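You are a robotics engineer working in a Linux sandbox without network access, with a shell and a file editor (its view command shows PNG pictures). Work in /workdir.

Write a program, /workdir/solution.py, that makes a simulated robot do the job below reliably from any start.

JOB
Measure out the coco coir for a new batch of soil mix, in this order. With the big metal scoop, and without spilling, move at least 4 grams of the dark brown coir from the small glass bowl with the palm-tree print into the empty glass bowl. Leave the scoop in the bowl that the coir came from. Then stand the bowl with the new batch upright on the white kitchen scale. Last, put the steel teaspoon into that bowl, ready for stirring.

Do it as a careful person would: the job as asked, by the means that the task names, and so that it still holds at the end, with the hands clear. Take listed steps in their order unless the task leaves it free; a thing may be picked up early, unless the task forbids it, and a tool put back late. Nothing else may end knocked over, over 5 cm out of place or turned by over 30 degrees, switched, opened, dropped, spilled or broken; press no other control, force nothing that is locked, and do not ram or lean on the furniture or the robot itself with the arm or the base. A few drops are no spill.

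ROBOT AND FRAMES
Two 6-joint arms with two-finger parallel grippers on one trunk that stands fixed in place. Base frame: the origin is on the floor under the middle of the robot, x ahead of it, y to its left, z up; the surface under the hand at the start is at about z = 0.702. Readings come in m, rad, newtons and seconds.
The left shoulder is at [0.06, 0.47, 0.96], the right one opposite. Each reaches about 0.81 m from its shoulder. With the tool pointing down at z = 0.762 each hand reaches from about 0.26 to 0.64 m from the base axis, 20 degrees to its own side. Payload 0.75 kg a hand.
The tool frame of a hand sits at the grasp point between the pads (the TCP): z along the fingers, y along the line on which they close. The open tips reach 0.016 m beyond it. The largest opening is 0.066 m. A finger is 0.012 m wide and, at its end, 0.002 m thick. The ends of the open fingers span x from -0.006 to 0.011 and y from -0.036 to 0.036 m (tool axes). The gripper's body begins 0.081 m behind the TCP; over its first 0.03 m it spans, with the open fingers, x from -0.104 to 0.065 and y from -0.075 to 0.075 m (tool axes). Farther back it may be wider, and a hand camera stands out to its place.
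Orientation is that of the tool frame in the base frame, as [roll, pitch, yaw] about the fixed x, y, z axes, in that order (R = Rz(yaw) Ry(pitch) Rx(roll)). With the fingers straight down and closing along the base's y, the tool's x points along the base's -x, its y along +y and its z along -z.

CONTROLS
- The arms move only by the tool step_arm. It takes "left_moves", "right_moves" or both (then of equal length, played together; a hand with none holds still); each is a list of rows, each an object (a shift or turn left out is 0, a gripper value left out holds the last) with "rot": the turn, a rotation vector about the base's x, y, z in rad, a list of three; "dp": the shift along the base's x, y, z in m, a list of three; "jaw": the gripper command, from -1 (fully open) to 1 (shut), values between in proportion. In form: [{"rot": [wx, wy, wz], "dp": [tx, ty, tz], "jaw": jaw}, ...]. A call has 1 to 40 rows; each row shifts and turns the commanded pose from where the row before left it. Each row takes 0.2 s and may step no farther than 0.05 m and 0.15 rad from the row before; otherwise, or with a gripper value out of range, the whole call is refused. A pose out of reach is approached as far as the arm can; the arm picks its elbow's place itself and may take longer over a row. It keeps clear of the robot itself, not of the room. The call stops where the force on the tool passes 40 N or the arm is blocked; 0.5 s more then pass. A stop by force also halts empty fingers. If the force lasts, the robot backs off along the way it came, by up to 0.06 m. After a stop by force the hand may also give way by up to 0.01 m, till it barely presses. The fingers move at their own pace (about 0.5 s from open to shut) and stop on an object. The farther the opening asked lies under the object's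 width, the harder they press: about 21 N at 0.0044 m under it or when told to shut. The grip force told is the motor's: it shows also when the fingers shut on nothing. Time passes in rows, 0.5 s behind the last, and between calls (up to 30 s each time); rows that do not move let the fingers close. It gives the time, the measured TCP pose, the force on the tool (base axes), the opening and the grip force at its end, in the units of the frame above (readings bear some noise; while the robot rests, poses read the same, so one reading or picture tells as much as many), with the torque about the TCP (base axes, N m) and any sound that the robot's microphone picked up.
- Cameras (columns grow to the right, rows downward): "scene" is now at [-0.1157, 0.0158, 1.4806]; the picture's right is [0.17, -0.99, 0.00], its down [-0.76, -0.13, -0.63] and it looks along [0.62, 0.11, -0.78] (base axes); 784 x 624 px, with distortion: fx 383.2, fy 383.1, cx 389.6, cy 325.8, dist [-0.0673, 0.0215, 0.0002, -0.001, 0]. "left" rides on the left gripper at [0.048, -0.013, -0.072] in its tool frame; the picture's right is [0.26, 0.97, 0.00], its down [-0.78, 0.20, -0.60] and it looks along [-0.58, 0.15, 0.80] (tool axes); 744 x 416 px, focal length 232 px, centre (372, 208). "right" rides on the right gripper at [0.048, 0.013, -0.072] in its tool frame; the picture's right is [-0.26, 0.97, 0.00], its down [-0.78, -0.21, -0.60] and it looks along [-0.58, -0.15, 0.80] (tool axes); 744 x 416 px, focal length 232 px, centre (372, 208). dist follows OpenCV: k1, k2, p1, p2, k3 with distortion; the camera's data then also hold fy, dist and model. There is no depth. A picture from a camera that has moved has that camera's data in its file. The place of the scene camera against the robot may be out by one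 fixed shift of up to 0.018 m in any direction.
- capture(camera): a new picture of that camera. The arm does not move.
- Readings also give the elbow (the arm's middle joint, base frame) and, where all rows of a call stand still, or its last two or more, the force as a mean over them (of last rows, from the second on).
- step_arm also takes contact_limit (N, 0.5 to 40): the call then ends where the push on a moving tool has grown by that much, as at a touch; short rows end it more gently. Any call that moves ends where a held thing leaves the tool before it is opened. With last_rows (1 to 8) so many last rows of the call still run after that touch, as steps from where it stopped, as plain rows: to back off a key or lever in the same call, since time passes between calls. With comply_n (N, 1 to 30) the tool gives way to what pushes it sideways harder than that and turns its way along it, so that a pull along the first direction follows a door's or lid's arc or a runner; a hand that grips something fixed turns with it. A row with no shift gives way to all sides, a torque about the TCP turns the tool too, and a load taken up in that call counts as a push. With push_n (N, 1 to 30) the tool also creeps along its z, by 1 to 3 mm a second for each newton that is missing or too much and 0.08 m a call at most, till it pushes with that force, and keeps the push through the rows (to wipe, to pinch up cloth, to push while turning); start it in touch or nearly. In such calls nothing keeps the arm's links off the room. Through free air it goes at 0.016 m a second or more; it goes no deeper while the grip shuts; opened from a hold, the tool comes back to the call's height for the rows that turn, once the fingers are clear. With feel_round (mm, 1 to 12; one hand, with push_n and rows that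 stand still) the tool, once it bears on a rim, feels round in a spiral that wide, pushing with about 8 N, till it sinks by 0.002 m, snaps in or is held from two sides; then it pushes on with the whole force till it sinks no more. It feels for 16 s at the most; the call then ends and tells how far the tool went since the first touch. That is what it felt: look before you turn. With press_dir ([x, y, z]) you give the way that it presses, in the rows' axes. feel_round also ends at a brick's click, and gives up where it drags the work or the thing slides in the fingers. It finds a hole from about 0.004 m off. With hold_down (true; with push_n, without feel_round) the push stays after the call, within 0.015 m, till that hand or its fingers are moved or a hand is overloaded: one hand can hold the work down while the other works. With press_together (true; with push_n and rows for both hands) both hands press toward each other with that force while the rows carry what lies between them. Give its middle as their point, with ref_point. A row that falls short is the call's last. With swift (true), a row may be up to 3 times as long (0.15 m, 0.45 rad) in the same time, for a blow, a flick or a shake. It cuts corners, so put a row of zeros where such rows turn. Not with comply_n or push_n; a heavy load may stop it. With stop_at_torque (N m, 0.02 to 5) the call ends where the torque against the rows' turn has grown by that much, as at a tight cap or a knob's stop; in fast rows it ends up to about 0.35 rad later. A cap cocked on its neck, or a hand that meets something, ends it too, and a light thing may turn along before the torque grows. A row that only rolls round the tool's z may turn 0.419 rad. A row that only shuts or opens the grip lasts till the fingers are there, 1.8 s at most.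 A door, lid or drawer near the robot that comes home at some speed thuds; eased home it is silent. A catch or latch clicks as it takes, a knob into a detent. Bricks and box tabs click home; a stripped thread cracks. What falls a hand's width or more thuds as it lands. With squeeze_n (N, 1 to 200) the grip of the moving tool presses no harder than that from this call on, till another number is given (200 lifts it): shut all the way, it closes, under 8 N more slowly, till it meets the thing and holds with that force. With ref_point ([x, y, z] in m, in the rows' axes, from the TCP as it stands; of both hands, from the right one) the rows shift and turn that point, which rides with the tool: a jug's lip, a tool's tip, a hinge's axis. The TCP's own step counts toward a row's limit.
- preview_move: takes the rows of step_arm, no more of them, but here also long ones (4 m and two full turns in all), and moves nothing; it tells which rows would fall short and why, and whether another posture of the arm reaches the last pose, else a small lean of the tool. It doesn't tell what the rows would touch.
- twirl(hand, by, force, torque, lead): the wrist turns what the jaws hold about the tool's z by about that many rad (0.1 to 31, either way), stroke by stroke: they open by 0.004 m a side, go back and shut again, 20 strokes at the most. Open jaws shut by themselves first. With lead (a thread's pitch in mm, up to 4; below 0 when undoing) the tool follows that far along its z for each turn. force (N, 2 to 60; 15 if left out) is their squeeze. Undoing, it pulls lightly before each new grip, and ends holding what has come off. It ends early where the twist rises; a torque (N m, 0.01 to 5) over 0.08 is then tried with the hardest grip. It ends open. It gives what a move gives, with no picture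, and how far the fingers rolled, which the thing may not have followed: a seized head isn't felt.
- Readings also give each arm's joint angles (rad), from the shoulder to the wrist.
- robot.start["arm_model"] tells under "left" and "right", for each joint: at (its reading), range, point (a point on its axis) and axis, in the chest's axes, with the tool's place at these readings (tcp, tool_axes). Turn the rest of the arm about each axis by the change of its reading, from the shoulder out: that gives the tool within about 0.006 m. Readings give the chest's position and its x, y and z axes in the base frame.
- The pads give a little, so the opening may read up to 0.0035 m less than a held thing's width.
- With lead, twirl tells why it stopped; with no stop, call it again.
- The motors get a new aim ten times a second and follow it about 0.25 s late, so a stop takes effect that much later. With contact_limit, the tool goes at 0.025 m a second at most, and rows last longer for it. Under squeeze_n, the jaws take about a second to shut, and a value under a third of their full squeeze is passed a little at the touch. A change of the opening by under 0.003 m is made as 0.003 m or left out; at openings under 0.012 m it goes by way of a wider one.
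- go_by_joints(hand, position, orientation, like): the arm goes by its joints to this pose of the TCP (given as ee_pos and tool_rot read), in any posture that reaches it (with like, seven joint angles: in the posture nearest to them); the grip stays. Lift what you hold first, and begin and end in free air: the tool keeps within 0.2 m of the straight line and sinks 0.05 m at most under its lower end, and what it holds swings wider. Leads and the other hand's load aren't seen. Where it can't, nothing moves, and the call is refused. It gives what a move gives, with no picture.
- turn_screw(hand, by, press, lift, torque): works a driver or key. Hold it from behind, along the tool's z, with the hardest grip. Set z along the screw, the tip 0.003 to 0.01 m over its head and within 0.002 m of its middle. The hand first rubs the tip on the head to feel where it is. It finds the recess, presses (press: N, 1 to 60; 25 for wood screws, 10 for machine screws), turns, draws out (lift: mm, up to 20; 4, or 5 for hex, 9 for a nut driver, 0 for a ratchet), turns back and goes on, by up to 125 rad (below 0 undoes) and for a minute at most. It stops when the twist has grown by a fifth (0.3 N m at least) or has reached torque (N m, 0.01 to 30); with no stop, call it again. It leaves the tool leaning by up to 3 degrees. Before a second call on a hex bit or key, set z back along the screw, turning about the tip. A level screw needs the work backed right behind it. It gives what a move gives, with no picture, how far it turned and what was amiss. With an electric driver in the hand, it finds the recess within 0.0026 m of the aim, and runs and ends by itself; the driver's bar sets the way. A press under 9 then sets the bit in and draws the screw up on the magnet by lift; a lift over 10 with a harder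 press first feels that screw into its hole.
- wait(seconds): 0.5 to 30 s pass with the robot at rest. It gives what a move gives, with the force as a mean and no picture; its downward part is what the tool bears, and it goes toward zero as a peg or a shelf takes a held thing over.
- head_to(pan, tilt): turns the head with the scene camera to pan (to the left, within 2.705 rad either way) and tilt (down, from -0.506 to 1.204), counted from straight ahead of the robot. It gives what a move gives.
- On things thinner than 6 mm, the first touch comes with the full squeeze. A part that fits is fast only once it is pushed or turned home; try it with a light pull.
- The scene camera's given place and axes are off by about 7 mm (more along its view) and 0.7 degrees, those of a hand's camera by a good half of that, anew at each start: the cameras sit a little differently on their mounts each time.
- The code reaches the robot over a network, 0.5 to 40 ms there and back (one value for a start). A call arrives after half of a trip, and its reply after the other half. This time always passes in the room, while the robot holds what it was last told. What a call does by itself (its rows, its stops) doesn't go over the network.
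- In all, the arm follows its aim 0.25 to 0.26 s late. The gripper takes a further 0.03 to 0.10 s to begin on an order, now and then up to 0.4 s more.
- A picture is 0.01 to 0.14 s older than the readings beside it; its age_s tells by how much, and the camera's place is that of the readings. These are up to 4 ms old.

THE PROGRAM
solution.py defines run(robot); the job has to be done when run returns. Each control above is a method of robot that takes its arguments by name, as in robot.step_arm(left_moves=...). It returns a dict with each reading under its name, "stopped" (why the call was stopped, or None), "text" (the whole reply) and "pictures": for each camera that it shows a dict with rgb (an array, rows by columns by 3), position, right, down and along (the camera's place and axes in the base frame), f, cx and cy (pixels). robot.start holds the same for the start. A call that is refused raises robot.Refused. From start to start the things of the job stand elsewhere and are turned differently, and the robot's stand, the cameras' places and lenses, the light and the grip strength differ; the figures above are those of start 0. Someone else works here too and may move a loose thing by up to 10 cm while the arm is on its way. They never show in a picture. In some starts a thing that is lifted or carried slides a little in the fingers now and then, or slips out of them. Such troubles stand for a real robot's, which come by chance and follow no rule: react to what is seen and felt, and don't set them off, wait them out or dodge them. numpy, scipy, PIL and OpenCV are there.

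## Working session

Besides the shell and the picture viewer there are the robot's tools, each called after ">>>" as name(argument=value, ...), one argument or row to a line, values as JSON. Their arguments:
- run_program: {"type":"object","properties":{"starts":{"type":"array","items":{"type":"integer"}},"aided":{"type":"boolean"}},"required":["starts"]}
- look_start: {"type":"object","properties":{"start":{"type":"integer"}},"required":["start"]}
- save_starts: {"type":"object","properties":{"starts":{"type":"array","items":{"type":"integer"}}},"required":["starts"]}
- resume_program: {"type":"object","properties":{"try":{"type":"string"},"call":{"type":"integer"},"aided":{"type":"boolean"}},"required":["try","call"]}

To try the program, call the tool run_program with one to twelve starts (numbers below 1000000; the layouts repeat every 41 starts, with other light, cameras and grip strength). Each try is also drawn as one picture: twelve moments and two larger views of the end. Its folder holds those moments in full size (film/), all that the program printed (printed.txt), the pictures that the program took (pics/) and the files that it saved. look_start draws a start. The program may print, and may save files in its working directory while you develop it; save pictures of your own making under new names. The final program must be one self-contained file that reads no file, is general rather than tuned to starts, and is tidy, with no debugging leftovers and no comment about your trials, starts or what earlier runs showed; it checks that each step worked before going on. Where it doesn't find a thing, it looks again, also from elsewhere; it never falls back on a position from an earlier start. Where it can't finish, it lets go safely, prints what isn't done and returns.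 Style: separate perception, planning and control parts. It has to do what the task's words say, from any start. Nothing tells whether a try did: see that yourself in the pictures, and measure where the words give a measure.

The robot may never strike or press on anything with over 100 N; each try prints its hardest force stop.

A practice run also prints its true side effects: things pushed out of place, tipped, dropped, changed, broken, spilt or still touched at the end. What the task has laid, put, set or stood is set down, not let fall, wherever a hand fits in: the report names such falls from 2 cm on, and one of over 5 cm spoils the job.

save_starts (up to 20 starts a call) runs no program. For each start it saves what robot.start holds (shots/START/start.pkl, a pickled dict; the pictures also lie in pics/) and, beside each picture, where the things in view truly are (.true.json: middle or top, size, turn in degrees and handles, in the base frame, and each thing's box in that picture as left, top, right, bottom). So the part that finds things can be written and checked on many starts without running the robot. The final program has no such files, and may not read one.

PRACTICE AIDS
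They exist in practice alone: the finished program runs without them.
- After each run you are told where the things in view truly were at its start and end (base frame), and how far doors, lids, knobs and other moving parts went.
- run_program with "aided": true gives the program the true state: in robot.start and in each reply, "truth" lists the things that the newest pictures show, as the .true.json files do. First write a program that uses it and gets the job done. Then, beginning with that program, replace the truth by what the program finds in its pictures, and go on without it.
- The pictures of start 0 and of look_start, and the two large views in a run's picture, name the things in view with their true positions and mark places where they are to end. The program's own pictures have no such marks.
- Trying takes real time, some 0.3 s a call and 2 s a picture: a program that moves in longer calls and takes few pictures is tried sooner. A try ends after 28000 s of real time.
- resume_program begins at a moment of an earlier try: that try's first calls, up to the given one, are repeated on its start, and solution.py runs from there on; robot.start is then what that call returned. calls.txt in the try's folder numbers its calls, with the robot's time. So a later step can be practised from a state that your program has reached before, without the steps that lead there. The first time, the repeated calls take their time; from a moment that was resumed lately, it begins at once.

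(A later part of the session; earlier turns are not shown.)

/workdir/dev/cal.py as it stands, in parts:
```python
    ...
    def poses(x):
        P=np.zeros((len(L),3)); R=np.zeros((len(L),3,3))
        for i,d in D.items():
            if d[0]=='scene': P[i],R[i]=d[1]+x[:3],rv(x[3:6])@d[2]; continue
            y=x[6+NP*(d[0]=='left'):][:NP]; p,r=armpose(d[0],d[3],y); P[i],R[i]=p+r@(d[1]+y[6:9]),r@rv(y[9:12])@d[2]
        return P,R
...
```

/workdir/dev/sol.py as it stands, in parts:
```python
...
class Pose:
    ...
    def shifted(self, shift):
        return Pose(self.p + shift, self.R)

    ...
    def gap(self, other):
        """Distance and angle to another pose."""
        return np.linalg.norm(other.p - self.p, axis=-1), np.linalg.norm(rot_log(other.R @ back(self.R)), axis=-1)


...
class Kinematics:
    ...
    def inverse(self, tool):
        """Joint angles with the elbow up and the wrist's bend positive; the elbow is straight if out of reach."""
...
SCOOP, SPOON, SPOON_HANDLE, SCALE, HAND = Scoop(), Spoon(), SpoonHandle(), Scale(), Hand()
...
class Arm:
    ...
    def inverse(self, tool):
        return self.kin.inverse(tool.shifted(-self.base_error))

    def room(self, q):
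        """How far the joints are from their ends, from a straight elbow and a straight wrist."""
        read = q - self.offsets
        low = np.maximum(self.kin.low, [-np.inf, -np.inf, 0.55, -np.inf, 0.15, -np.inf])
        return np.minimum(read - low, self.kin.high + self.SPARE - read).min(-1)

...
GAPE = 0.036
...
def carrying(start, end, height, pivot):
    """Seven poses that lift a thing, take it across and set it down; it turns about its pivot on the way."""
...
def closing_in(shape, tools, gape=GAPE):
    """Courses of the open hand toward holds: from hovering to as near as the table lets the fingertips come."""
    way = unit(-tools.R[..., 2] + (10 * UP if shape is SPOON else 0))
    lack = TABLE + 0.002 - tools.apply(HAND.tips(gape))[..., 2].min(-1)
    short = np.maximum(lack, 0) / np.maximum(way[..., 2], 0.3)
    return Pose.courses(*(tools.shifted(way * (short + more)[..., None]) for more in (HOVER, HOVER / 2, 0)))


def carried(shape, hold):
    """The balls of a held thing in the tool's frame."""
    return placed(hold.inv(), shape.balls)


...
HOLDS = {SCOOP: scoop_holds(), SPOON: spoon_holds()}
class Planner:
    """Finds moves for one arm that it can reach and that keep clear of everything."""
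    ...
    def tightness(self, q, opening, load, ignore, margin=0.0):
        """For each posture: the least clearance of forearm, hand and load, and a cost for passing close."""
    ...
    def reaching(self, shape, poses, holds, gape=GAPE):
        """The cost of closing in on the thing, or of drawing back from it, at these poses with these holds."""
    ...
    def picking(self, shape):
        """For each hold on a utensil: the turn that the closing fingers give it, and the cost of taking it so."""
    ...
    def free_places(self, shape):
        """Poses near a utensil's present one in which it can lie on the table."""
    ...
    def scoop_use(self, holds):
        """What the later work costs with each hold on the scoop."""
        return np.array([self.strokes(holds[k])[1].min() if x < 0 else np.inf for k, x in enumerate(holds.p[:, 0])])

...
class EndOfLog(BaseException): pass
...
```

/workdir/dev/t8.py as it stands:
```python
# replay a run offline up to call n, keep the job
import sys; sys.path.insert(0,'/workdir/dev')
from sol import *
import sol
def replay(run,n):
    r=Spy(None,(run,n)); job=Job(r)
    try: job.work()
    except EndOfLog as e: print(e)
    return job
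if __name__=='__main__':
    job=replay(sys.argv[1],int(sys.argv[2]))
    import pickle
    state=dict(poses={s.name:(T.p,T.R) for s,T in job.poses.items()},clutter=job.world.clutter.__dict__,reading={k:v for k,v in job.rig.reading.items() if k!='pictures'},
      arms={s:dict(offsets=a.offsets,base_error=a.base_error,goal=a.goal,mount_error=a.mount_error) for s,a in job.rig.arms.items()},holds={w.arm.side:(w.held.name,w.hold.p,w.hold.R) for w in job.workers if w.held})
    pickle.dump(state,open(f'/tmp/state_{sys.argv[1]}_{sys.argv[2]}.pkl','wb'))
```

```bash
cd /workdir; head -20 runs/032_start26/out.txt; echo; sed -n '/weigh/,$p' runs/032_start31/out.txt; echo;  sed -n '/add_spoon/,$p' runs/032_start39/out.txt; cat dev/disp.py
```

```text
[0 v0 t0] survey
   #0 find scale v0-16 [363 139 703] ypr[0 0 0] ev 0.55/900 other 0.28/926  1.9s
   #1 find batch bowl v0-16 [413 -51 702] ypr[0 0 0] ev 0.44/954 other 0.11/493  1.4s
   #2 find coir bowl v0-16 [ 461 -244  702] ypr[0 0 0] ev 0.38/864 other 0.28/935  1.4s
   #3 find scoop v0-16 [ 230 -297  728] ypr[86  0 -9] ev 0.54/953 other 0.21/973  7.1s
   #4 find teaspoon v0-16 [560 -26 702] ypr[-115    0    1] ev 0.38/1089 other 0.24/1096  3.0s
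[54 v17 t89] fill
[54 v17 t89] inspect scoop
   #5 locate scoop v17-19 [ 230 -296  726] ypr[ 85  -1 -10] ev 0.56/298 other 0.27/297 moved [ 0  0 -1] 2deg 0.6s
[61 v20 t122] take scoop
   TROUBLE 61 the scoop can't be picked up where it lies
[61 v20 t122] fill
[61 v20 t122] inspect scoop
   #6 locate scoop v20-22 [ 229 -297  726] ypr[ 85  -2 -10] ev 0.54/298 other 0.23/274 moved [-1 -1  0] 1deg 0.6s
[68 v23 t136] take scoop
   TROUBLE 68 the scoop can't be picked up where it lies
[68 v23 t136] fill
[68 v23 t136] inspect scoop
   #7 locate scoop v23-25 [ 230 -297  727] ypr[ 85  -2 -10] ev 0.57/298 other 0.28/295 moved [0 1 0] 0deg 0.6s
[75 v26 t150] take scoop

[199 v60 t424] weigh
[199 v60 t424] inspect batch bowl
   #25 locate batch bowl v60-62 [420  44 701] ypr[0 0 0] ev 0.57/288 other 0.09/225 moved [0 0 0] 0deg 0.2s
   #26 locate scale v60-62 [374 235 702] ypr[-1  0  0] ev 0.69/214 other 0.42/232 moved [ 1  0 -1] 0deg 0.2s
[207 v63 t442] grasp batch bowl
   #27 locate batch bowl v63-64 [419  44 701] ypr[0 0 0] ev 0.47/121 other 0.16/107 moved [0 0 0] 0deg 0.1s
   MOVED 216 flour scoop [0.461, -0.1, 0.79] 168.0 -> [0.461, -0.1, 0.79] 168.0 tilt 37
   -> left open 0.0031 planned [21 78 67] ypr[ 165    0 -168] err [ 2.433 -3.614  2.113]
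[218 v65 t455] check_hold scale
   #28 in_hand batch bowl v65-68 [421  50 733] ypr[-1 -3  6] ev 0.59/227 other - moved [-1  1 -9] 6deg 0.3s
   held batch bowl open 0.0027 F [ 6. -4. -9.] hold [25 75 71] ypr[ 165   -1 -162] ([0.418, 0.052, 0.776], 6)
   #29 locate scale v65-68 [374 236 702] ypr[-1  0  0] ev 0.68/259 other 0.43/248 moved [0 1 0] 0deg 0.2s
[229 v69 t479] check_hold scale
   #30 in_hand batch bowl v69-72 [392 233 757] ypr[ 0  1 -1] ev 0.47/267 other - moved [-1  0  1] 2deg 0.4s
   held batch bowl open 0.0027 F [ 6. -2. -9.] hold [26 75 71] ypr[ 165    0 -162] ([0.392, 0.24, 0.8], 1)
   #31 locate scale v69-72 [374 235 702] ypr[-1  0  0] ev 0.60/322 other 0.34/319 moved [ 1 -1  0] 0deg 0.3s
[242 v73 t508] release
   MOVED 243 medium palm-print bowl [0.389, 0.24, 0.761] -94.0 -> [0.389, 0.239, 0.76] -94.0 tilt 0
[244 v73 t512] weigh
[244 v73 t512] inspect batch bowl
   #32 locate batch bowl v73-75 [390 233 720] ypr[-1  0  0] ev 0.56/280 other 0.06/167 moved [ 0 -1  2] 1deg 0.2s
   #33 locate scale v73-75 [372 236 702] ypr[-1  0  0] ev 0.51/250 other 0.28/270 moved [-2  1  0] 0deg 0.2s
[255 v77 t528] add_spoon
[255 v77 t528] inspect teaspoon
   #34 locate teaspoon v77-79 [519 224 702] ypr[-96   0   1] ev 0.44/270 other 0.23/256 moved [0 1 0] 1deg 0.3s
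   #35 locate batch bowl v77-79 [390 234 720] ypr[-1  0  0] ev 0.49/195 other 0.12/138 moved [-1  0  0] 0deg 0.2s
[262 v80 t538] take teaspoon
[262 v80 t538] grasp teaspoon
   #36 locate teaspoon v80-81 [520 224 702] ypr[-98   0   0] ev 0.40/167 other 0.19/180 moved [1 0 0] 2deg 0.2s
   MOVED 271 teaspoon [0.518, 0.231, 0.709] -97.0 -> [0.517, 0.229, 0.713] -120.0 tilt 88
   -> left open 0.0031 planned [-11   0  19] ypr[180  15 180] err [-1.29   2.433  1.872]
   MOVED 272 medium palm-print bowl [0.388, 0.239, 0.76] -94.0 -> [0.384, 0.24, 0.76] -95.0 tilt 0
   MOVED 272 kitchen scale [0.369, 0.24, 0.711] -90.0 -> [0.364, 0.242, 0.711] -92.0 tilt 0
[272 v82 t559] check_hold batch bowl
   held teaspoon open 0.0017 F [10. -4. -5.] hold [-12   2  21] ypr[-179   15  180] ([0.515, 0.232, 0.753], 98)
   #37 locate batch bowl v82-85 [386 234 720] ypr[-1  0  0] ev 0.47/229 other 0.09/205 moved [-3  0  0] 0deg 0.3s
[283 v86 t585] check_hold batch bowl
   held teaspoon open 0.0017 F [ 6. -4. -3.] hold [-12   2  21] ypr[-179   15  180] ([0.344, 0.267, 0.855], 101)
   #38 locate batch bowl v86-89 [387 234 720] ypr[-1  0  0] ev 0.45/285 other 0.09/332 moved [0 0 0] 0deg 0.3s
[296 v90 t610] release
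   MOVED 297 teaspoon [0.358, 0.261, 0.77] -16.0 -> [0.359, 0.261, 0.77] -16.0 tilt 100
[298 v90 t613] add_spoon
[298 v90 t613] inspect teaspoon
   #39 locate teaspoon v90-92 [367 255 755] ypr[-22  43  39] ev 0.45/162 other 0.42/157 moved [ 12  -2 -16] 34deg 0.3s
   #40 locate batch bowl v90-92 [386 234 720] ypr[-1  0  0] ev 0.48/250 other 0.11/204 moved [-1  0  0] 0deg 0.2s
peak MB 387 cpu 67

[337 v104 t667] add_spoon
[337 v104 t667] inspect teaspoon
   #46 locate teaspoon v104-106 [572  60 702] ypr[-132    0    1] ev 0.55/187 other 0.16/230 moved [ 0 -2  0] 2deg 0.3s
   #47 locate batch bowl v104-106 [344 187 720] ypr[-1  0  0] ev 0.39/113 other 0.13/67 moved [3 1 0] 0deg 0.2s
[344 v107 t678] take teaspoon
[344 v107 t678] grasp teaspoon
   #48 locate teaspoon v107-108 [571  63 702] ypr[-132    0    1] ev 0.54/152 other 0.40/83 moved [-1  2  0] 1deg 0.2s
STOPPED 352 stopped in row 4 (left hand): the force on the tool changed by as much as was asked; the commanded pose now lies on the row's line, as far along as the tool got
   TROUBLE 352 the left arm stopped: stopped in row 4 (left hand): the force on the tool changed by as much as was asked; the commanded pose now lies on the row's line, as far along as the tool got
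[354 v109 t697] add_spoon
[354 v109 t697] inspect teaspoon
   #49 locate teaspoon v109-111 [572  61 702] ypr[-132    0    2] ev 0.56/187 other 0.16/237 moved [ 1 -2  0] 1deg 0.3s
   #50 locate batch bowl v109-111 [340 186 720] ypr[-1  0  0] ev 0.39/96 other 0.16/62 moved [-4 -1  0] 0deg 0.1s
[362 v112 t712] take teaspoon
[362 v112 t712] grasp teaspoon
   MOVED 364 flour scoop [0.423, -0.132, 0.79] 136.0 -> [0.423, -0.132, 0.79] 136.0 tilt 39
   #51 locate teaspoon v112-113 [571  63 702] ypr[-131    0    2] ev 0.58/124 other 0.40/77 moved [-1  2  0] 1deg 0.2s
   MOVED 371 teaspoon [0.568, 0.065, 0.709] -133.0 -> [0.574, 0.058, 0.714] -85.0 tilt 81
   -> left open 0.0019 planned [-13  -1  21] ypr[177  27 174] err [ 2.483 -0.343  3.672]
[372 v114 t731] check_hold batch bowl
   held teaspoon open 0.0019 F [ 9. -6. -4.] hold [-11  -1  24] ypr[177  27 174] ([0.574, 0.055, 0.835], 80)
   #52 locate batch bowl v114-117 [342 186 720] ypr[-1  0  0] ev 0.41/216 other 0.06/131 moved [2 0 0] 0deg 0.2s
[383 v118 t760] check_hold batch bowl
   held teaspoon open 0.0019 F [ 4. -5. -4.] hold [-11  -1  24] ypr[177  27 174] ([0.309, 0.192, 0.868], 89)
   #53 locate batch bowl v118-121 [341 186 720] ypr[-1  0  0] ev 0.39/302 other 0.10/171 moved [-1  0  0] 0deg 0.3s
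[397 v122 t788] release
   MOVED 398 teaspoon [0.313, 0.192, 0.773] -27.0 -> [0.326, 0.192, 0.76] -30.0 tilt 26
[399 v122 t791] add_spoon
[399 v122 t791] inspect teaspoon
   #54 locate teaspoon v122-124 [325 192 747] ypr[-32  30  19] ev 0.44/162 other 0.37/162 moved [ 17  -6 -20] 32deg 0.3s
   #55 locate batch bowl v122-124 [341 185 720] ypr[-1  0  0] ev 0.44/245 other 0.06/201 moved [0 0 0] 0deg 0.2s
peak MB 408 cpu 91
import sys; sys.path.insert(0,'/workdir/dev')
from sol import *; from mont import montage
ims=[];lab=[]
for run in sys.argv[1:]:
    V,D=load(run); best=None
    for k,v in enumerate(V):
        b=v.truth.get('medium palm-print bowl')
        if v.name=='scene' or not b or 'kitchen scale' not in v.truth or b['tilt']>1 or not 0.755<b['centre'][2]<0.7615: continue
        S=true_pose(SCALE,v.truth); B=true_pose(BATCH_BOWL,v.truth)
        if 'teaspoon' in v.truth and v.truth['teaspoon']['centre'][2]>0.72: continue
        u=v.project(S.apply([[-0.088,0.01,0.018]]))[0]
        if 60<u[0]<680 and 20<u[1]<130: best=v,S,B
    if best is None: continue
    v,S,B=best; a,b=np.meshgrid(np.arange(0.1,-0.12,-0.0007),np.arange(0.09,-0.09,-0.0007),indexing='ij')
    ims.append(v.sample(v.rgb,S.apply(np.stack([a,b,0*a+0.018],-1)))[...,::-1].copy()); lab.append(run)
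montage(ims,6,'view/m1.png',1,lab)
```

View /workdir/runs/032_start26/film.png

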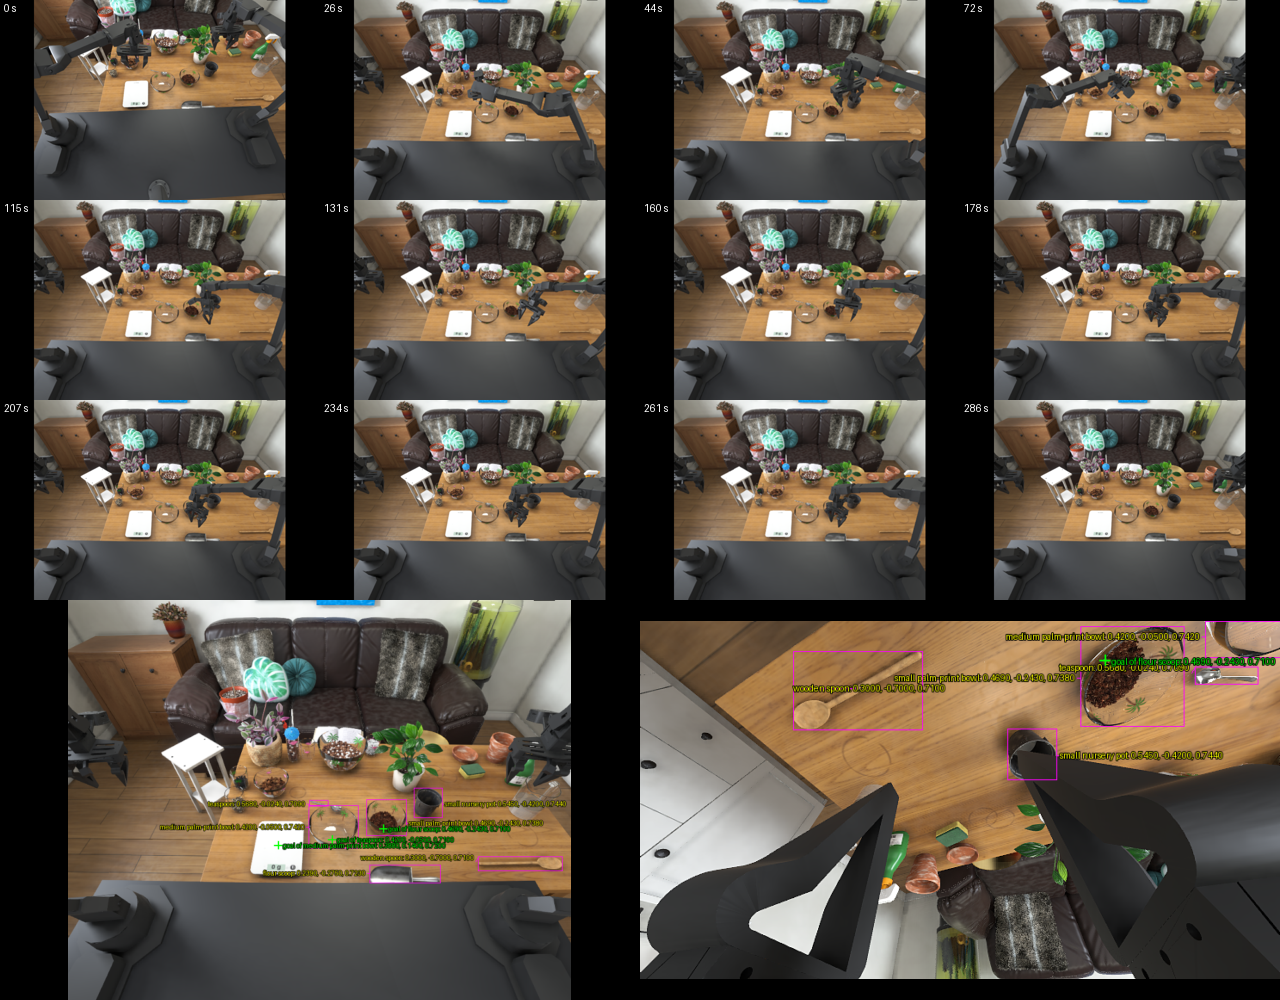

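```bash
cd /workdir/dev && export OMP_NUM_THREADS=1 OPENBLAS_NUM_THREADS=1; cat ../src/30_calibration.py; cat > t9.py <<'EOF'
from t8 import *
import sol
def boom(planners,shape,use_of): raise EndOfLog('pick')
_pp=sol.plan_pick; sol.plan_pick=boom
job=replay('032_start26',61)
for a in job.rig.arms.values(): print(a.offsets,a.base_error,a.mount_error)
print(job.rig.scene_error)
PL=[job.right.plan]; shape=SCOOP; holds,awkward,_=HOLDS[shape]; p=PL[0]
home=job.poses[SCOOP]
for dx in (0,0.004,0.008,0.012):
    job.poses[SCOOP]=home.shifted([dx,0,0])
    askew,reach=p.picking(shape); print(dx,np.isfinite(reach).sum(),[(k,round(reach[k],1)) for k in np.argsort(reach)[:8]])
    try: r=_pp(PL,SCOOP,Planner.scoop_use); print(r[1].p,r[3] is None)
    except Trouble as e: print(e)
job.poses[SCOOP]=home
tools=home@holds; C=closing_in(SCOOP,tools); q=p.arm.inverse(C); room=p.arm.room(q).min(-1); cl=p.tightness(q,GAPE,None,(SCOOP,p.other))[0].min(-1)
for k in np.argsort(-cl)[:25]: z=holds.R[k,:,2]; print(k,holds.p[k],f"lean {np.degrees(np.arcsin(z[0])):3.0f} roll {np.degrees(np.arctan2(z[1],-z[2])):3.0f} flip {int(holds.R[k,0,0]<0)}",room[k].round(2),cl[k].round(4),q[k,-1].round(2))
EOF
python3 t9.py 2>&1 | grep -v "^\[[0-9]* v\|^   #\|^   held\|MOVED" 
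```

```text
# =============================================================================
# Perception: calibration
# =============================================================================

SURVEY_POSTURES = np.array([
    [-0.1, 0.1, 1.9, 0.5, 1.1, -1.8],
    [0.3, -0.5, 2.6, 0.9, 0.7, -0.7],
    [0.4, 0.5, 1.2, -0.2, 1.9, -0.2],
    [0.7, 0.7, 1.1, 0.7, 1.4, 0.2],
    [1.1, 0.7, 1.0, -0.6, 1.4, 1.2],
    [0.9, 0.7, 1.0, 0.0, 1.0, -1.5],
    [1.4, 0.1, 1.8, -0.7, 1.6, -1.5],
    [0.9, 0.0, 1.6, 0.0, 1.7, 0.6],
])


def find_features(view):
    """Rays and descriptors of features: in the picture itself, and in its plan of the table."""
    sift = cv2.SIFT_create(1200, contrastThreshold=0.015)
    grey = cv2.createCLAHE(2.0, (6, 6)).apply(cv2.cvtColor(view.rgb, cv2.COLOR_RGB2GRAY))
    free = view.free.astype(np.uint8)
    grid = Grid(0.14, 0.8, -0.6, 0.55, 0.0013)
    plan = view.sample(grey, grid.points(TABLE))
    plan_free = cv2.erode(view.sample(free, grid.points(TABLE)), np.ones((9, 9)))
    sets = []
    for image, mask in ((grey, free), (plan, plan_free)):
        keys, descriptors = sift.detectAndCompute(image, mask)
        if len(keys) < 3:
            sets.append(None)
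            continue
        pixels = np.array([key.pt for key in keys]) - 0.25
        if image is plan:
            pixels = view.project(np.c_[grid.place(pixels[:, ::-1]), np.full(len(keys), TABLE)])
        sets.append((view.rays(pixels), np.sqrt(descriptors / descriptors.sum(1, keepdims=True))))
    return sets


def match_features(views):
    """Pairs of rays that show the same point: the two views' numbers, then the two rays."""
    features = [find_features(view) for view in views]
    matches = []
    for i in range(len(views)):
        for j in range(i):
            for first, second in zip(features[i], features[j]):
                if first is None or second is None:
                    continue
                likeness = first[1] @ second[1].T
                rows, best = np.arange(len(likeness)), likeness.argmax(1)
                top, mutual = likeness[rows, best], likeness.argmax(0)[best] == rows
                likeness[rows, best] = -1
                good = mutual & (1 - top < 0.6 * (1 - likeness.max(1)))
                if good.sum() >= 5:
                    matches.append((np.full(good.sum(), i), np.full(good.sum(), j),
                                    first[0][good], second[0][best[good]]))
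    if not matches:
        raise Trouble("the cameras show nothing to calibrate the arms by")
    return [np.concatenate(column) for column in zip(*matches)]


def calibrate(rig, views):
    """Find the joints' offsets and the cameras' true places, so that all views agree.

    Matched rays have to meet, and most of them on the table. Returns, for each camera,
    the number of matches that agree in the end.
    """
    i, j, ray_i, ray_j = match_features(views)
    arm_spread = [0.03, 0.015, 0.015, 0.06, 0.03, 0.06] + [0.002] * 3 + [0.005] * 3 + [0.004] * 3
    spread = np.array([0.015] * 3 + [0.012] * 3 + arm_spread * 2)

    def misfit(x):
        rig.scene_error = x[:6]
        for side, part in zip(SIDES, x[6:].reshape(2, -1)):
            arm = rig.arms[side]
            arm.offsets, arm.base_error, arm.mount_error = part[:6], part[6:9], part[9:]
        for view in views:
            rig.place_camera(view)
        p, R = np.array([v.pose.p for v in views]), np.array([v.pose.R for v in views])
        a, b = np.einsum("nij,nj->ni", R[i], ray_i), np.einsum("nij,nj->ni", R[j], ray_j)
        base = p[j] - p[i]
        normal_a, normal_b = np.cross(base, a), np.cross(base, b)
        skew = (normal_a * b).sum(1) / np.sqrt((normal_a**2 + normal_b**2).sum(1))
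        reach_a = (TABLE - p[i, 2:]) / np.minimum(a[:, 2:], -0.05)
        reach_b = (TABLE - p[j, 2:]) / np.minimum(b[:, 2:], -0.05)
        apart = (a * reach_a - b * reach_b - base)[:, :2] / np.hypot(reach_a, reach_b)
        return np.c_[skew, apart] * 232

    x = np.zeros(len(spread))
    for scale in (40, 30, 20, 12, 8, 5, 3, 2, 1.5, 1, 1, 0.7, 0.5, 0.5, 0.5):
        r = misfit(x)
        slope = np.stack([(misfit(x + 1e-5 * e) - r).ravel() / 1e-5 for e in np.eye(len(x))], 1)
        meeting = 1 / (1 + (r[:, 0] / scale)**2)**2
        on_table = 0.3 / (1 + (r[:, 1]**2 + r[:, 2]**2) / (1.5 * scale)**2)**2
        weight = np.c_[meeting, on_table, on_table].ravel() * 0.3 / scale**2
        x = x - np.linalg.solve((slope.T * weight) @ slope + np.diag(spread**-2),
                                slope.T @ (weight * r.ravel()) + x / spread**2)
    agree = np.linalg.norm(misfit(x), axis=1) < 1.5
    names = np.array([view.name for view in views])
    return {name: int((agree & ((names[i] == name) | (names[j] == name))).sum()) for name in SIDES + ("scene",)}

pick
[ 0.003  0.006  0.007 -0.026  0.028 -0.032] [0.    0.002 0.003] [ 0.004  0.003 -0.002 -0.001 -0.006 -0.   ]
[ 0.023  0.01   0.003 -0.067  0.011  0.017] [-0.    -0.002  0.004] [ 0.003  0.    -0.002  0.003 -0.003 -0.   ]
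[-0.001  0.008 -0.014 -0.013 -0.     0.002]
0 12 [(np.int64(86), np.float64(0.8)), (np.int64(87), np.float64(0.8)), (np.int64(50), np.float64(0.9)), (np.int64(51), np.float64(0.9)), (np.int64(81), np.float64(1.2)), (np.int64(80), np.float64(1.2)), (np.int64(45), np.float64(1.3)), (np.int64(44), np.float64(1.3))]
the scoop can't be picked up where it lies
0.004 12 [(np.int64(86), np.float64(0.7)), (np.int64(87), np.float64(0.7)), (np.int64(50), np.float64(0.8)), (np.int64(51), np.float64(0.8)), (np.int64(81), np.float64(1.1)), (np.int64(80), np.float64(1.1)), (np.int64(45), np.float64(1.1)), (np.int64(44), np.float64(1.2))]
the scoop can't be picked up where it lies
0.008 14 [(np.int64(86), np.float64(0.7)), (np.int64(87), np.float64(0.7)), (np.int64(51), np.float64(0.7)), (np.int64(50), np.float64(0.7)), (np.int64(80), np.float64(1.0)), (np.int64(45), np.float64(1.0)), (np.int64(44), np.float64(1.1)), (np.int64(81), np.float64(1.1))]
the scoop can't be picked up where it lies
0.012 19 [(np.int64(86), np.float64(0.7)), (np.int64(87), np.float64(0.7)), (np.int64(51), np.float64(0.7)), (np.int64(50), np.float64(0.7)), (np.int64(80), np.float64(1.0)), (np.int64(45), np.float64(1.1)), (np.int64(92), np.float64(1.1)), (np.int64(44), np.float64(1.1))]
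the scoop can't be picked up where it lies
86 [ 0.06  -0.036  0.014] lean   0 roll  25 flip 0 0.54 0.0218 [0.7  0.48 2.14 0.3  0.72 2.11]
87 [ 0.06  -0.036  0.014] lean   0 roll  25 flip 1 0.54 0.0214 [ 0.7   0.48  2.14  0.3   0.72 -1.04]
81 [ 0.06  -0.036  0.014] lean -20 roll  25 flip 1 0.65 0.0206 [ 0.83  0.6   1.93 -0.    1.03 -0.7 ]
80 [ 0.06  -0.036  0.014] lean -20 roll  25 flip 0 0.58 0.0201 [ 0.83  0.6   1.93 -0.    1.03  2.44]
50 [ 0.03  -0.036  0.014] lean   0 roll  25 flip 0 0.51 0.0194 [0.64 0.45 2.22 0.3  0.69 2.04]
51 [ 0.03  -0.036  0.014] lean   0 roll  25 flip 1 0.51 0.019 [ 0.64  0.45  2.22  0.3   0.69 -1.1 ]
45 [ 0.03  -0.036  0.014] lean -20 roll  25 flip 1 0.69 0.0181 [ 0.78  0.56  2.03 -0.03  0.97 -0.73]
44 [ 0.03  -0.036  0.014] lean -20 roll  25 flip 0 0.61 0.0176 [ 0.78  0.56  2.03 -0.03  0.97  2.41]
92 [ 0.06  -0.036  0.014] lean  20 roll  25 flip 0 0.39 0.0121 [0.55 0.45 2.32 0.94 0.57 1.4 ]
93 [ 0.06  -0.036  0.014] lean  20 roll  25 flip 1 0.39 0.0109 [ 0.55  0.45  2.32  0.94  0.57 -1.75]
56 [ 0.03  -0.036  0.014] lean  20 roll  25 flip 0 0.39 0.0096 [0.46 0.43 2.38 0.93 0.57 1.3 ]
57 [ 0.03  -0.036  0.014] lean  20 roll  25 flip 1 0.39 0.0084 [ 0.46  0.43  2.38  0.93  0.57 -1.84]
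79 [ 0.06  -0.036  0.014] lean -20 roll  10 flip 1 0.68 -0.0061 [ 0.94  0.53  2.05 -0.22  0.86 -0.38]
78 [ 0.06  -0.036  0.014] lean -20 roll  10 flip 0 0.26 -0.0062 [ 0.94  0.53  2.05 -0.22  0.86  2.76]
84 [ 0.06  -0.036  0.014] lean   0 roll  10 flip 0 0.28 -0.0082 [0.82 0.4  2.28 0.03 0.45 2.45]
43 [ 0.03  -0.036  0.014] lean -20 roll  10 flip 1 0.62 -0.0086 [ 0.89  0.49  2.15 -0.25  0.8  -0.39]
85 [ 0.06  -0.036  0.014] lean   0 roll  10 flip 1 0.28 -0.0086 [ 0.82  0.4   2.28  0.03  0.45 -0.69]
42 [ 0.03  -0.036  0.014] lean -20 roll  10 flip 0 0.27 -0.0086 [ 0.89  0.49  2.15 -0.25  0.8   2.75]
48 [ 0.03  -0.036  0.014] lean   0 roll  10 flip 0 0.23 -0.0106 [0.76 0.37 2.36 0.04 0.4  2.38]
49 [ 0.03  -0.036  0.014] lean   0 roll  10 flip 1 0.23 -0.011 [ 0.76  0.37  2.36  0.04  0.4  -0.76]
7 [-0.007  0.     0.   ] lean   0 roll  30 flip 1 0.44 -0.012 [ 0.58  0.49  2.35  0.4   0.62 -1.27]
6 [-0.012  0.     0.   ] lean   0 roll  30 flip 0 0.44 -0.012 [0.57 0.48 2.36 0.39 0.61 1.86]
90 [ 0.06  -0.036  0.014] lean  20 roll  10 flip 0 0.1 -0.0141 [0.66 0.37 2.46 1.36 0.28 0.99]
91 [ 0.06  -0.036  0.014] lean  20 roll  10 flip 1 0.1 -0.0145 [ 0.66  0.37  2.46  1.36  0.28 -2.15]
14 [-0.015  0.     0.   ] lean  10 roll  30 flip 0 0.38 -0.0156 [0.45 0.47 2.43 0.69 0.56 1.48]
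```

```bash
cd /workdir/dev && export OMP_NUM_THREADS=1 OPENBLAS_NUM_THREADS=1; cat > t9.py <<'EOF'
from t8 import *
import sol
def boom(planners,shape,use_of): raise EndOfLog('pick')
_pp=sol.plan_pick; sol.plan_pick=boom
job=replay('032_start26',61)
PL=[job.right.plan]; shape=SCOOP; holds,awkward,_=HOLDS[shape]; p=PL[0]
uses=np.array([Planner.scoop_use(p,holds)+awkward for p in PL]); print('uses',uses.min(1),np.isfinite(uses).sum(1))
user=0
places,later=PL[user].free_places(shape),np.argsort(uses[user])[:8]; print(places.shape)
worth=(PL[user].reaching(shape,places[:,None],holds[later])+uses[user,later]).min(-1); print(np.isfinite(worth).sum(),worth.min())
distance, angle = job.poses[shape].gap(places); worth=worth+1.5*distance+0.1*angle
self=p
askew, reach = self.picking(shape)
first = np.argsort(reach)[:8]
holds, askew, reach = HOLDS[shape][0][first], askew[first], reach[first]
leaving = self.reaching(shape, places, holds[:, None]); print('leaving',np.isfinite(leaving).sum(1))
best = np.argsort(worth + 0.3 * leaving.min(0))[:60]; print(np.isfinite(worth+leaving.min(0)).sum())
heights = np.array([0.012, 0.04])
ways = carrying((self.world.poses[shape] @ askew)[:, None, None], places[best][:, None], heights, shape.GRIP)
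for k in range(8):
    tools=ways[k]@holds[k]; q=self.arm.inverse(tools); room=self.arm.room(q); cl=self.tightness(q,0.018,carried(shape,holds[k]),(shape,self.other))[0]
    print(k,'room ok',(room.min(-1)>0.04).sum(),'clear',np.round(cl.max((0,1))*1000,1),'both',((room.min(-1)>0.04)&(cl[...,1:].min(-1)>0)).sum())
print(SCOOP.balls)
EOF
python3 t9.py 2>&1 | grep -v "^\[[0-9]* v\|^   #\|^   held\|MOVED" | head -40; grep -n "class Scoop" -A52 ../src/15_shapes.py
```

```text
pick
uses [0.704] [36]
(303,)
190 0.7075594579051812
leaving [144 138 143 142 122 127 108 129]
118
0 room ok 118 clear [ 3.3 15.3 32.5 43.2 44.3 41.4 -0.2] both 0
1 room ok 118 clear [ 3.3 15.3 32.5 43.2 44.3 41.4 -0.2] both 0
2 room ok 118 clear [ 3.3 15.3 32.5 43.2 43.3 41.4 -0.2] both 0
3 room ok 118 clear [ 3.3 15.3 32.5 43.2 44.3 41.4 -0.2] both 0
4 room ok 120 clear [ 3.3 15.3 32.5 42.4 44.3 41.4 -0.2] both 0
5 room ok 120 clear [ 3.3 15.3 32.5 42.4 44.3 41.4 -0.2] both 0
6 room ok 120 clear [ 3.3 15.3 32.5 42.1 44.3 41.4 -0.2] both 0
7 room ok 120 clear [ 3.3 15.3 32.5 43.2 44.3 41.4 -0.2] both 0
[[ 0.    -0.035  0.011  0.   ]
 [ 0.    -0.03  -0.006  0.   ]
 [ 0.    -0.017 -0.018  0.   ]
 [ 0.     0.    -0.022  0.   ]
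 [ 0.     0.017 -0.018  0.   ]
 [ 0.     0.03  -0.006  0.   ]
 [ 0.     0.035  0.011  0.   ]
 [ 0.016 -0.036  0.011  0.   ]
 [ 0.016 -0.03  -0.006  0.   ]
 [ 0.016 -0.017 -0.018  0.   ]
 [ 0.016  0.    -0.023  0.   ]
 [ 0.016  0.017 -0.018  0.   ]
 [ 0.016  0.03  -0.006  0.   ]
 [ 0.016  0.036  0.011  0.   ]
 [ 0.033 -0.037  0.011  0.   ]
 [ 0.033 -0.031 -0.006  0.   ]
 [ 0.033 -0.018 -0.019  0.   ]
 [ 0.033  0.    -0.023  0.   ]
 [ 0.033  0.018 -0.019  0.   ]
 [ 0.033  0.031 -0.006  0.   ]
 [ 0.033  0.037  0.011  0.   ]
 [ 0.049 -0.037  0.01   0.   ]
 [ 0.049 -0.031 -0.007  0.   ]
 [ 0.049 -0.018 -0.019  0.   ]
 [ 0.049  0.    -0.024  0.   ]
 [ 0.049  0.018 -0.019  0.   ]
96:class Scoop:
97-    """The scoop; its frame lies where the handle meets the pan, x to the tip, z up."""
98-
99-    name = "scoop"
100-    # Along the pan: x, half its width, the height of its rim and that of its keel.
101-    STATIONS = np.array([[0, 35.5, 10.5, -22.5], [40, 37.4, 10.7, -23.3], [70, 37.6, 10.0, -24.0],
102-                         [86, 37.3, 6.6, -24.0], [105, 35.6, -1.3, -23.3], [114, 31.0, -5.5, -22.5],
103-                         [121, 24.8, -9.2, -21.5], [128, 13.0, -16.0, -20.0], [131, 0.5, -18.9, -19.0]]) / 1000
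104-    TIP = np.array([0.131, 0.0, -0.019])
105-    MIDDLE = np.array([0.02, 0.0, 0.0])
106-    LOAD = np.array([0.105, 0.0, -0.005])
107-    GRIP = np.array([-0.025, 0.0, 0.0])
108-    # Along the handle: x and its radius.
109-    HANDLE = np.array([[-91, 0], [-89.5, 5], [-86, 8], [-80, 9.8], [-68, 10.5], [-50, 9.3], [-35, 7.9], [-20, 7.5],
110-                       [-5, 8]]) / 1000
111-    LYING = Pose([0, 0, 0.0225])
112-    FACE = np.column_stack(combinations(np.linspace(0.02, 0.1, 6), [-0.015, 0, 0.015], [-0.01]))
113-    REACH, CUE, EDGES = 0.14, "grey", {"grey": 1.0, "dark": 0.6}
114-
115-    def __init__(self):
116-        stations = np.r_[np.arange(0, 0.12, 0.004), np.arange(0.12, 0.131, 0.002), 0.131]
117-        self.hull = np.concatenate([self.section(x, 13) for x in stations])
118-        self.handle_balls = balls(np.linspace([-0.08, 0, 0], [-0.01, 0, 0], 6), 0.01)
119-        self.balls = np.r_[balls([self.section(x, 7) for x in np.linspace(0, 0.13, 9)], 0.0), self.handle_balls]
120-        rim = edge_line(self.STATIONS)
121-        self.rim = np.concatenate([contour(rim, 72), contour(rim[[-1, 0]], 18)], 1)
122-        self.handle = contour(edge_line(np.c_[self.HANDLE[::-1] * [1, -1], 0 * self.HANDLE[:, 0]]), 40)
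123-
124-    def outline(self, eye):
125-        """The pan's rim, and the handle's sides as they face the eye."""
126-        return np.concatenate([self.rim, self.handle @ rot_x(np.arctan2(-eye[1], eye[2])).T], 1)
127-
128-    def section(self, x, count):
129-        """Points across the pan, from rim to rim."""
130-        width, rim, keel = (np.interp(x, self.STATIONS[:, 0], column) for column in self.STATIONS.T[1:])
131-        radius = (width**2 + (rim - keel)**2) / (2 * (rim - keel))
132-        angle = np.linspace(-1, 1, count) * np.arctan2(width, radius - rim + keel)
133-        return np.c_[np.full(count, x), radius * np.sin(angle), keel + radius * (1 - np.cos(angle))]
134-
135-    def distance(self, points):
136-        return np.minimum(box_distance(points, [0, -0.037, -0.024], [0.13, 0.037, 0.011]),
137-                          box_distance(points, [-0.09, -0.008, -0.008], [0, 0.008, 0.008]))
138-
139-
140-class Spoon:
141-    """The teaspoon; its frame lies on the table under its middle, x to its bowl."""
142-
143-    name = "teaspoon"
144-    # Along it: x, half its width, the height of its edge and that of its underside.
145-    STATIONS = np.array([[-70, 1.5, 2, 0], [-65, 4, 2.5, 0.5], [-45, 3.7, 5, 3], [-18, 2.8, 9, 7], [10, 2, 13, 11],
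146-                         [23, 2.5, 13, 11], [29, 8, 11, 6], [37, 13, 9.5, 1.5], [47, 14.5, 8.5, 0],
147-                         [58, 12, 8, 1], [66, 7, 8, 4], [70, 1, 8, 7]]) / 1000
148-    MIDDLE = np.array([0.0, 0.0, 0.007])
```

```bash
cd /workdir && cat dev/dry.py dev/t4.py; cat dev/w4.py
```

```text
# dry run with a perfect fake arm, to catch crashes before using the simulator
from lay import *
import sol
for i in map(int,sys.argv[1:]):
    rig,w,T=layout(i)
    class R(FakeRobot):
        Refused=type('Refused',(Exception,),{})
        def __init__(s,i):
            super().__init__(i); s.start['truth']=list(T.values()); s.r=dict(s.start)
        def step_arm(s,**k):
            for side in SIDES:
                for row in k.get(side+'_moves',[]):
                    s.r[side+'_ee_pos']=np.array(s.r[side+'_ee_pos'])+row.get('dp',0); s.r['clock']+=0.2
                    s.r[side+'_tool_rot']=(Rotation.from_rotvec(row.get('rot',[0,0,0]))*Rotation.from_euler('xyz',s.r[side+'_tool_rot'])).as_euler('xyz')
                    if 'jaw' in row: s.r[side+'_opening']=max(0.01,(1-row['jaw'])*0.033)
            s.r['stopped']=None; return dict(s.r,pictures={})
        def wait(s,**k): return s.step_arm()
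        head_to=wait
        def capture(s,camera): return s.start
    sol.calibrate=lambda *a:None; sol.locate=lambda shape,poses,*a:poses[shape]; sol.dump=lambda *r:None
    sol.find=lambda shape,*a:true_pose(shape,T); sol.in_hand=lambda s,g,*a:g; sol.coir_grams=lambda *a:9; C0=sol.Clutter.__init__; sol.Clutter.__init__=lambda s,p,v,C0=C0:C0(s,p,[])
    sol.Worker.grips=lambda s:True; sol.run(R(i)); print('ok')
from lay import *
import time,pickle
for i in (map(int,sys.argv[1:]) if sys.argv[1:] else range(41)):
    rig,w,T=layout(i); park(rig); R,L=planners(rig,w); t0=time.time()
    if 'teaspoon' in T: w.poses[SPOON]=flat(T['teaspoon'])
    msg=f"{i:2d} {w.poses[BATCH_BOWL].p[:2]} "
    try:
      for n in range(3):
        side,hold,sk,way=plan_pick([R],SCOOP,Planner.scoop_use); msg+='W' if hold.p[0]>0 else 'n'
        if way is None: break
        w.poses[SCOOP]=way[-1]
    except Trouble as e: print(msg,e); continue
    msg=msg.ljust(22)+f"{angles(hold)} {time.time()-t0:2.0f}s "
    for droop,roll in ((0,0),(12,4),(22,0),(35,0),(10,-10)):
        h=Pose(hold.p)@Pose(R=rot_x(np.radians(roll))@rot_y(np.radians(-droop)))@Pose(R=hold.R)
        st,c=R.strokes(h); b=R.beddings(h)[1].min(); msg+=f"| {c.min():4.1f} b{b:4.1f}"
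    print(msg,flush=True)
import sys,glob,pickle; sys.path.insert(0,'/workdir/dev')
from sol import *; from mont import montage
def some(run,ids):
    D=pickle.load(open(f'/workdir/runs/{run}/log.pkl','rb')); out=[]
    for k in ids:
        d=D['views'][k]
        v=View.__new__(View); v.__dict__.update(d); v.pose=Pose(*d['pose']); v.mount=Pose(*d['mount'])
        v.rgb=cv2.imdecode(D['calls'][d['n']-1][2]['pictures'][d['name']]['rgb'],1)
        v.free=np.unpackbits(d['free'])[:v.rgb[...,0].size].reshape(v.rgb.shape[:2]).astype(np.float32)
        v.tools={s:(Pose(t[0],t[1]),t[2]) for s,t in d['tools'].items()}; out.append(v)
    return out,D
if __name__=='__main__':
    ids=[int(x) for x in sys.argv[2:]]
    V,D=some(sys.argv[1],ids)
    montage([(v.rgb if v.name!='scene' else v.rgb[100:516,20:764])[...,::-1] for v in V],2,'/workdir/view/a.png',1.0,[f'{k} {v.name} call {v.n}' for k,v in zip(ids,V)])
```

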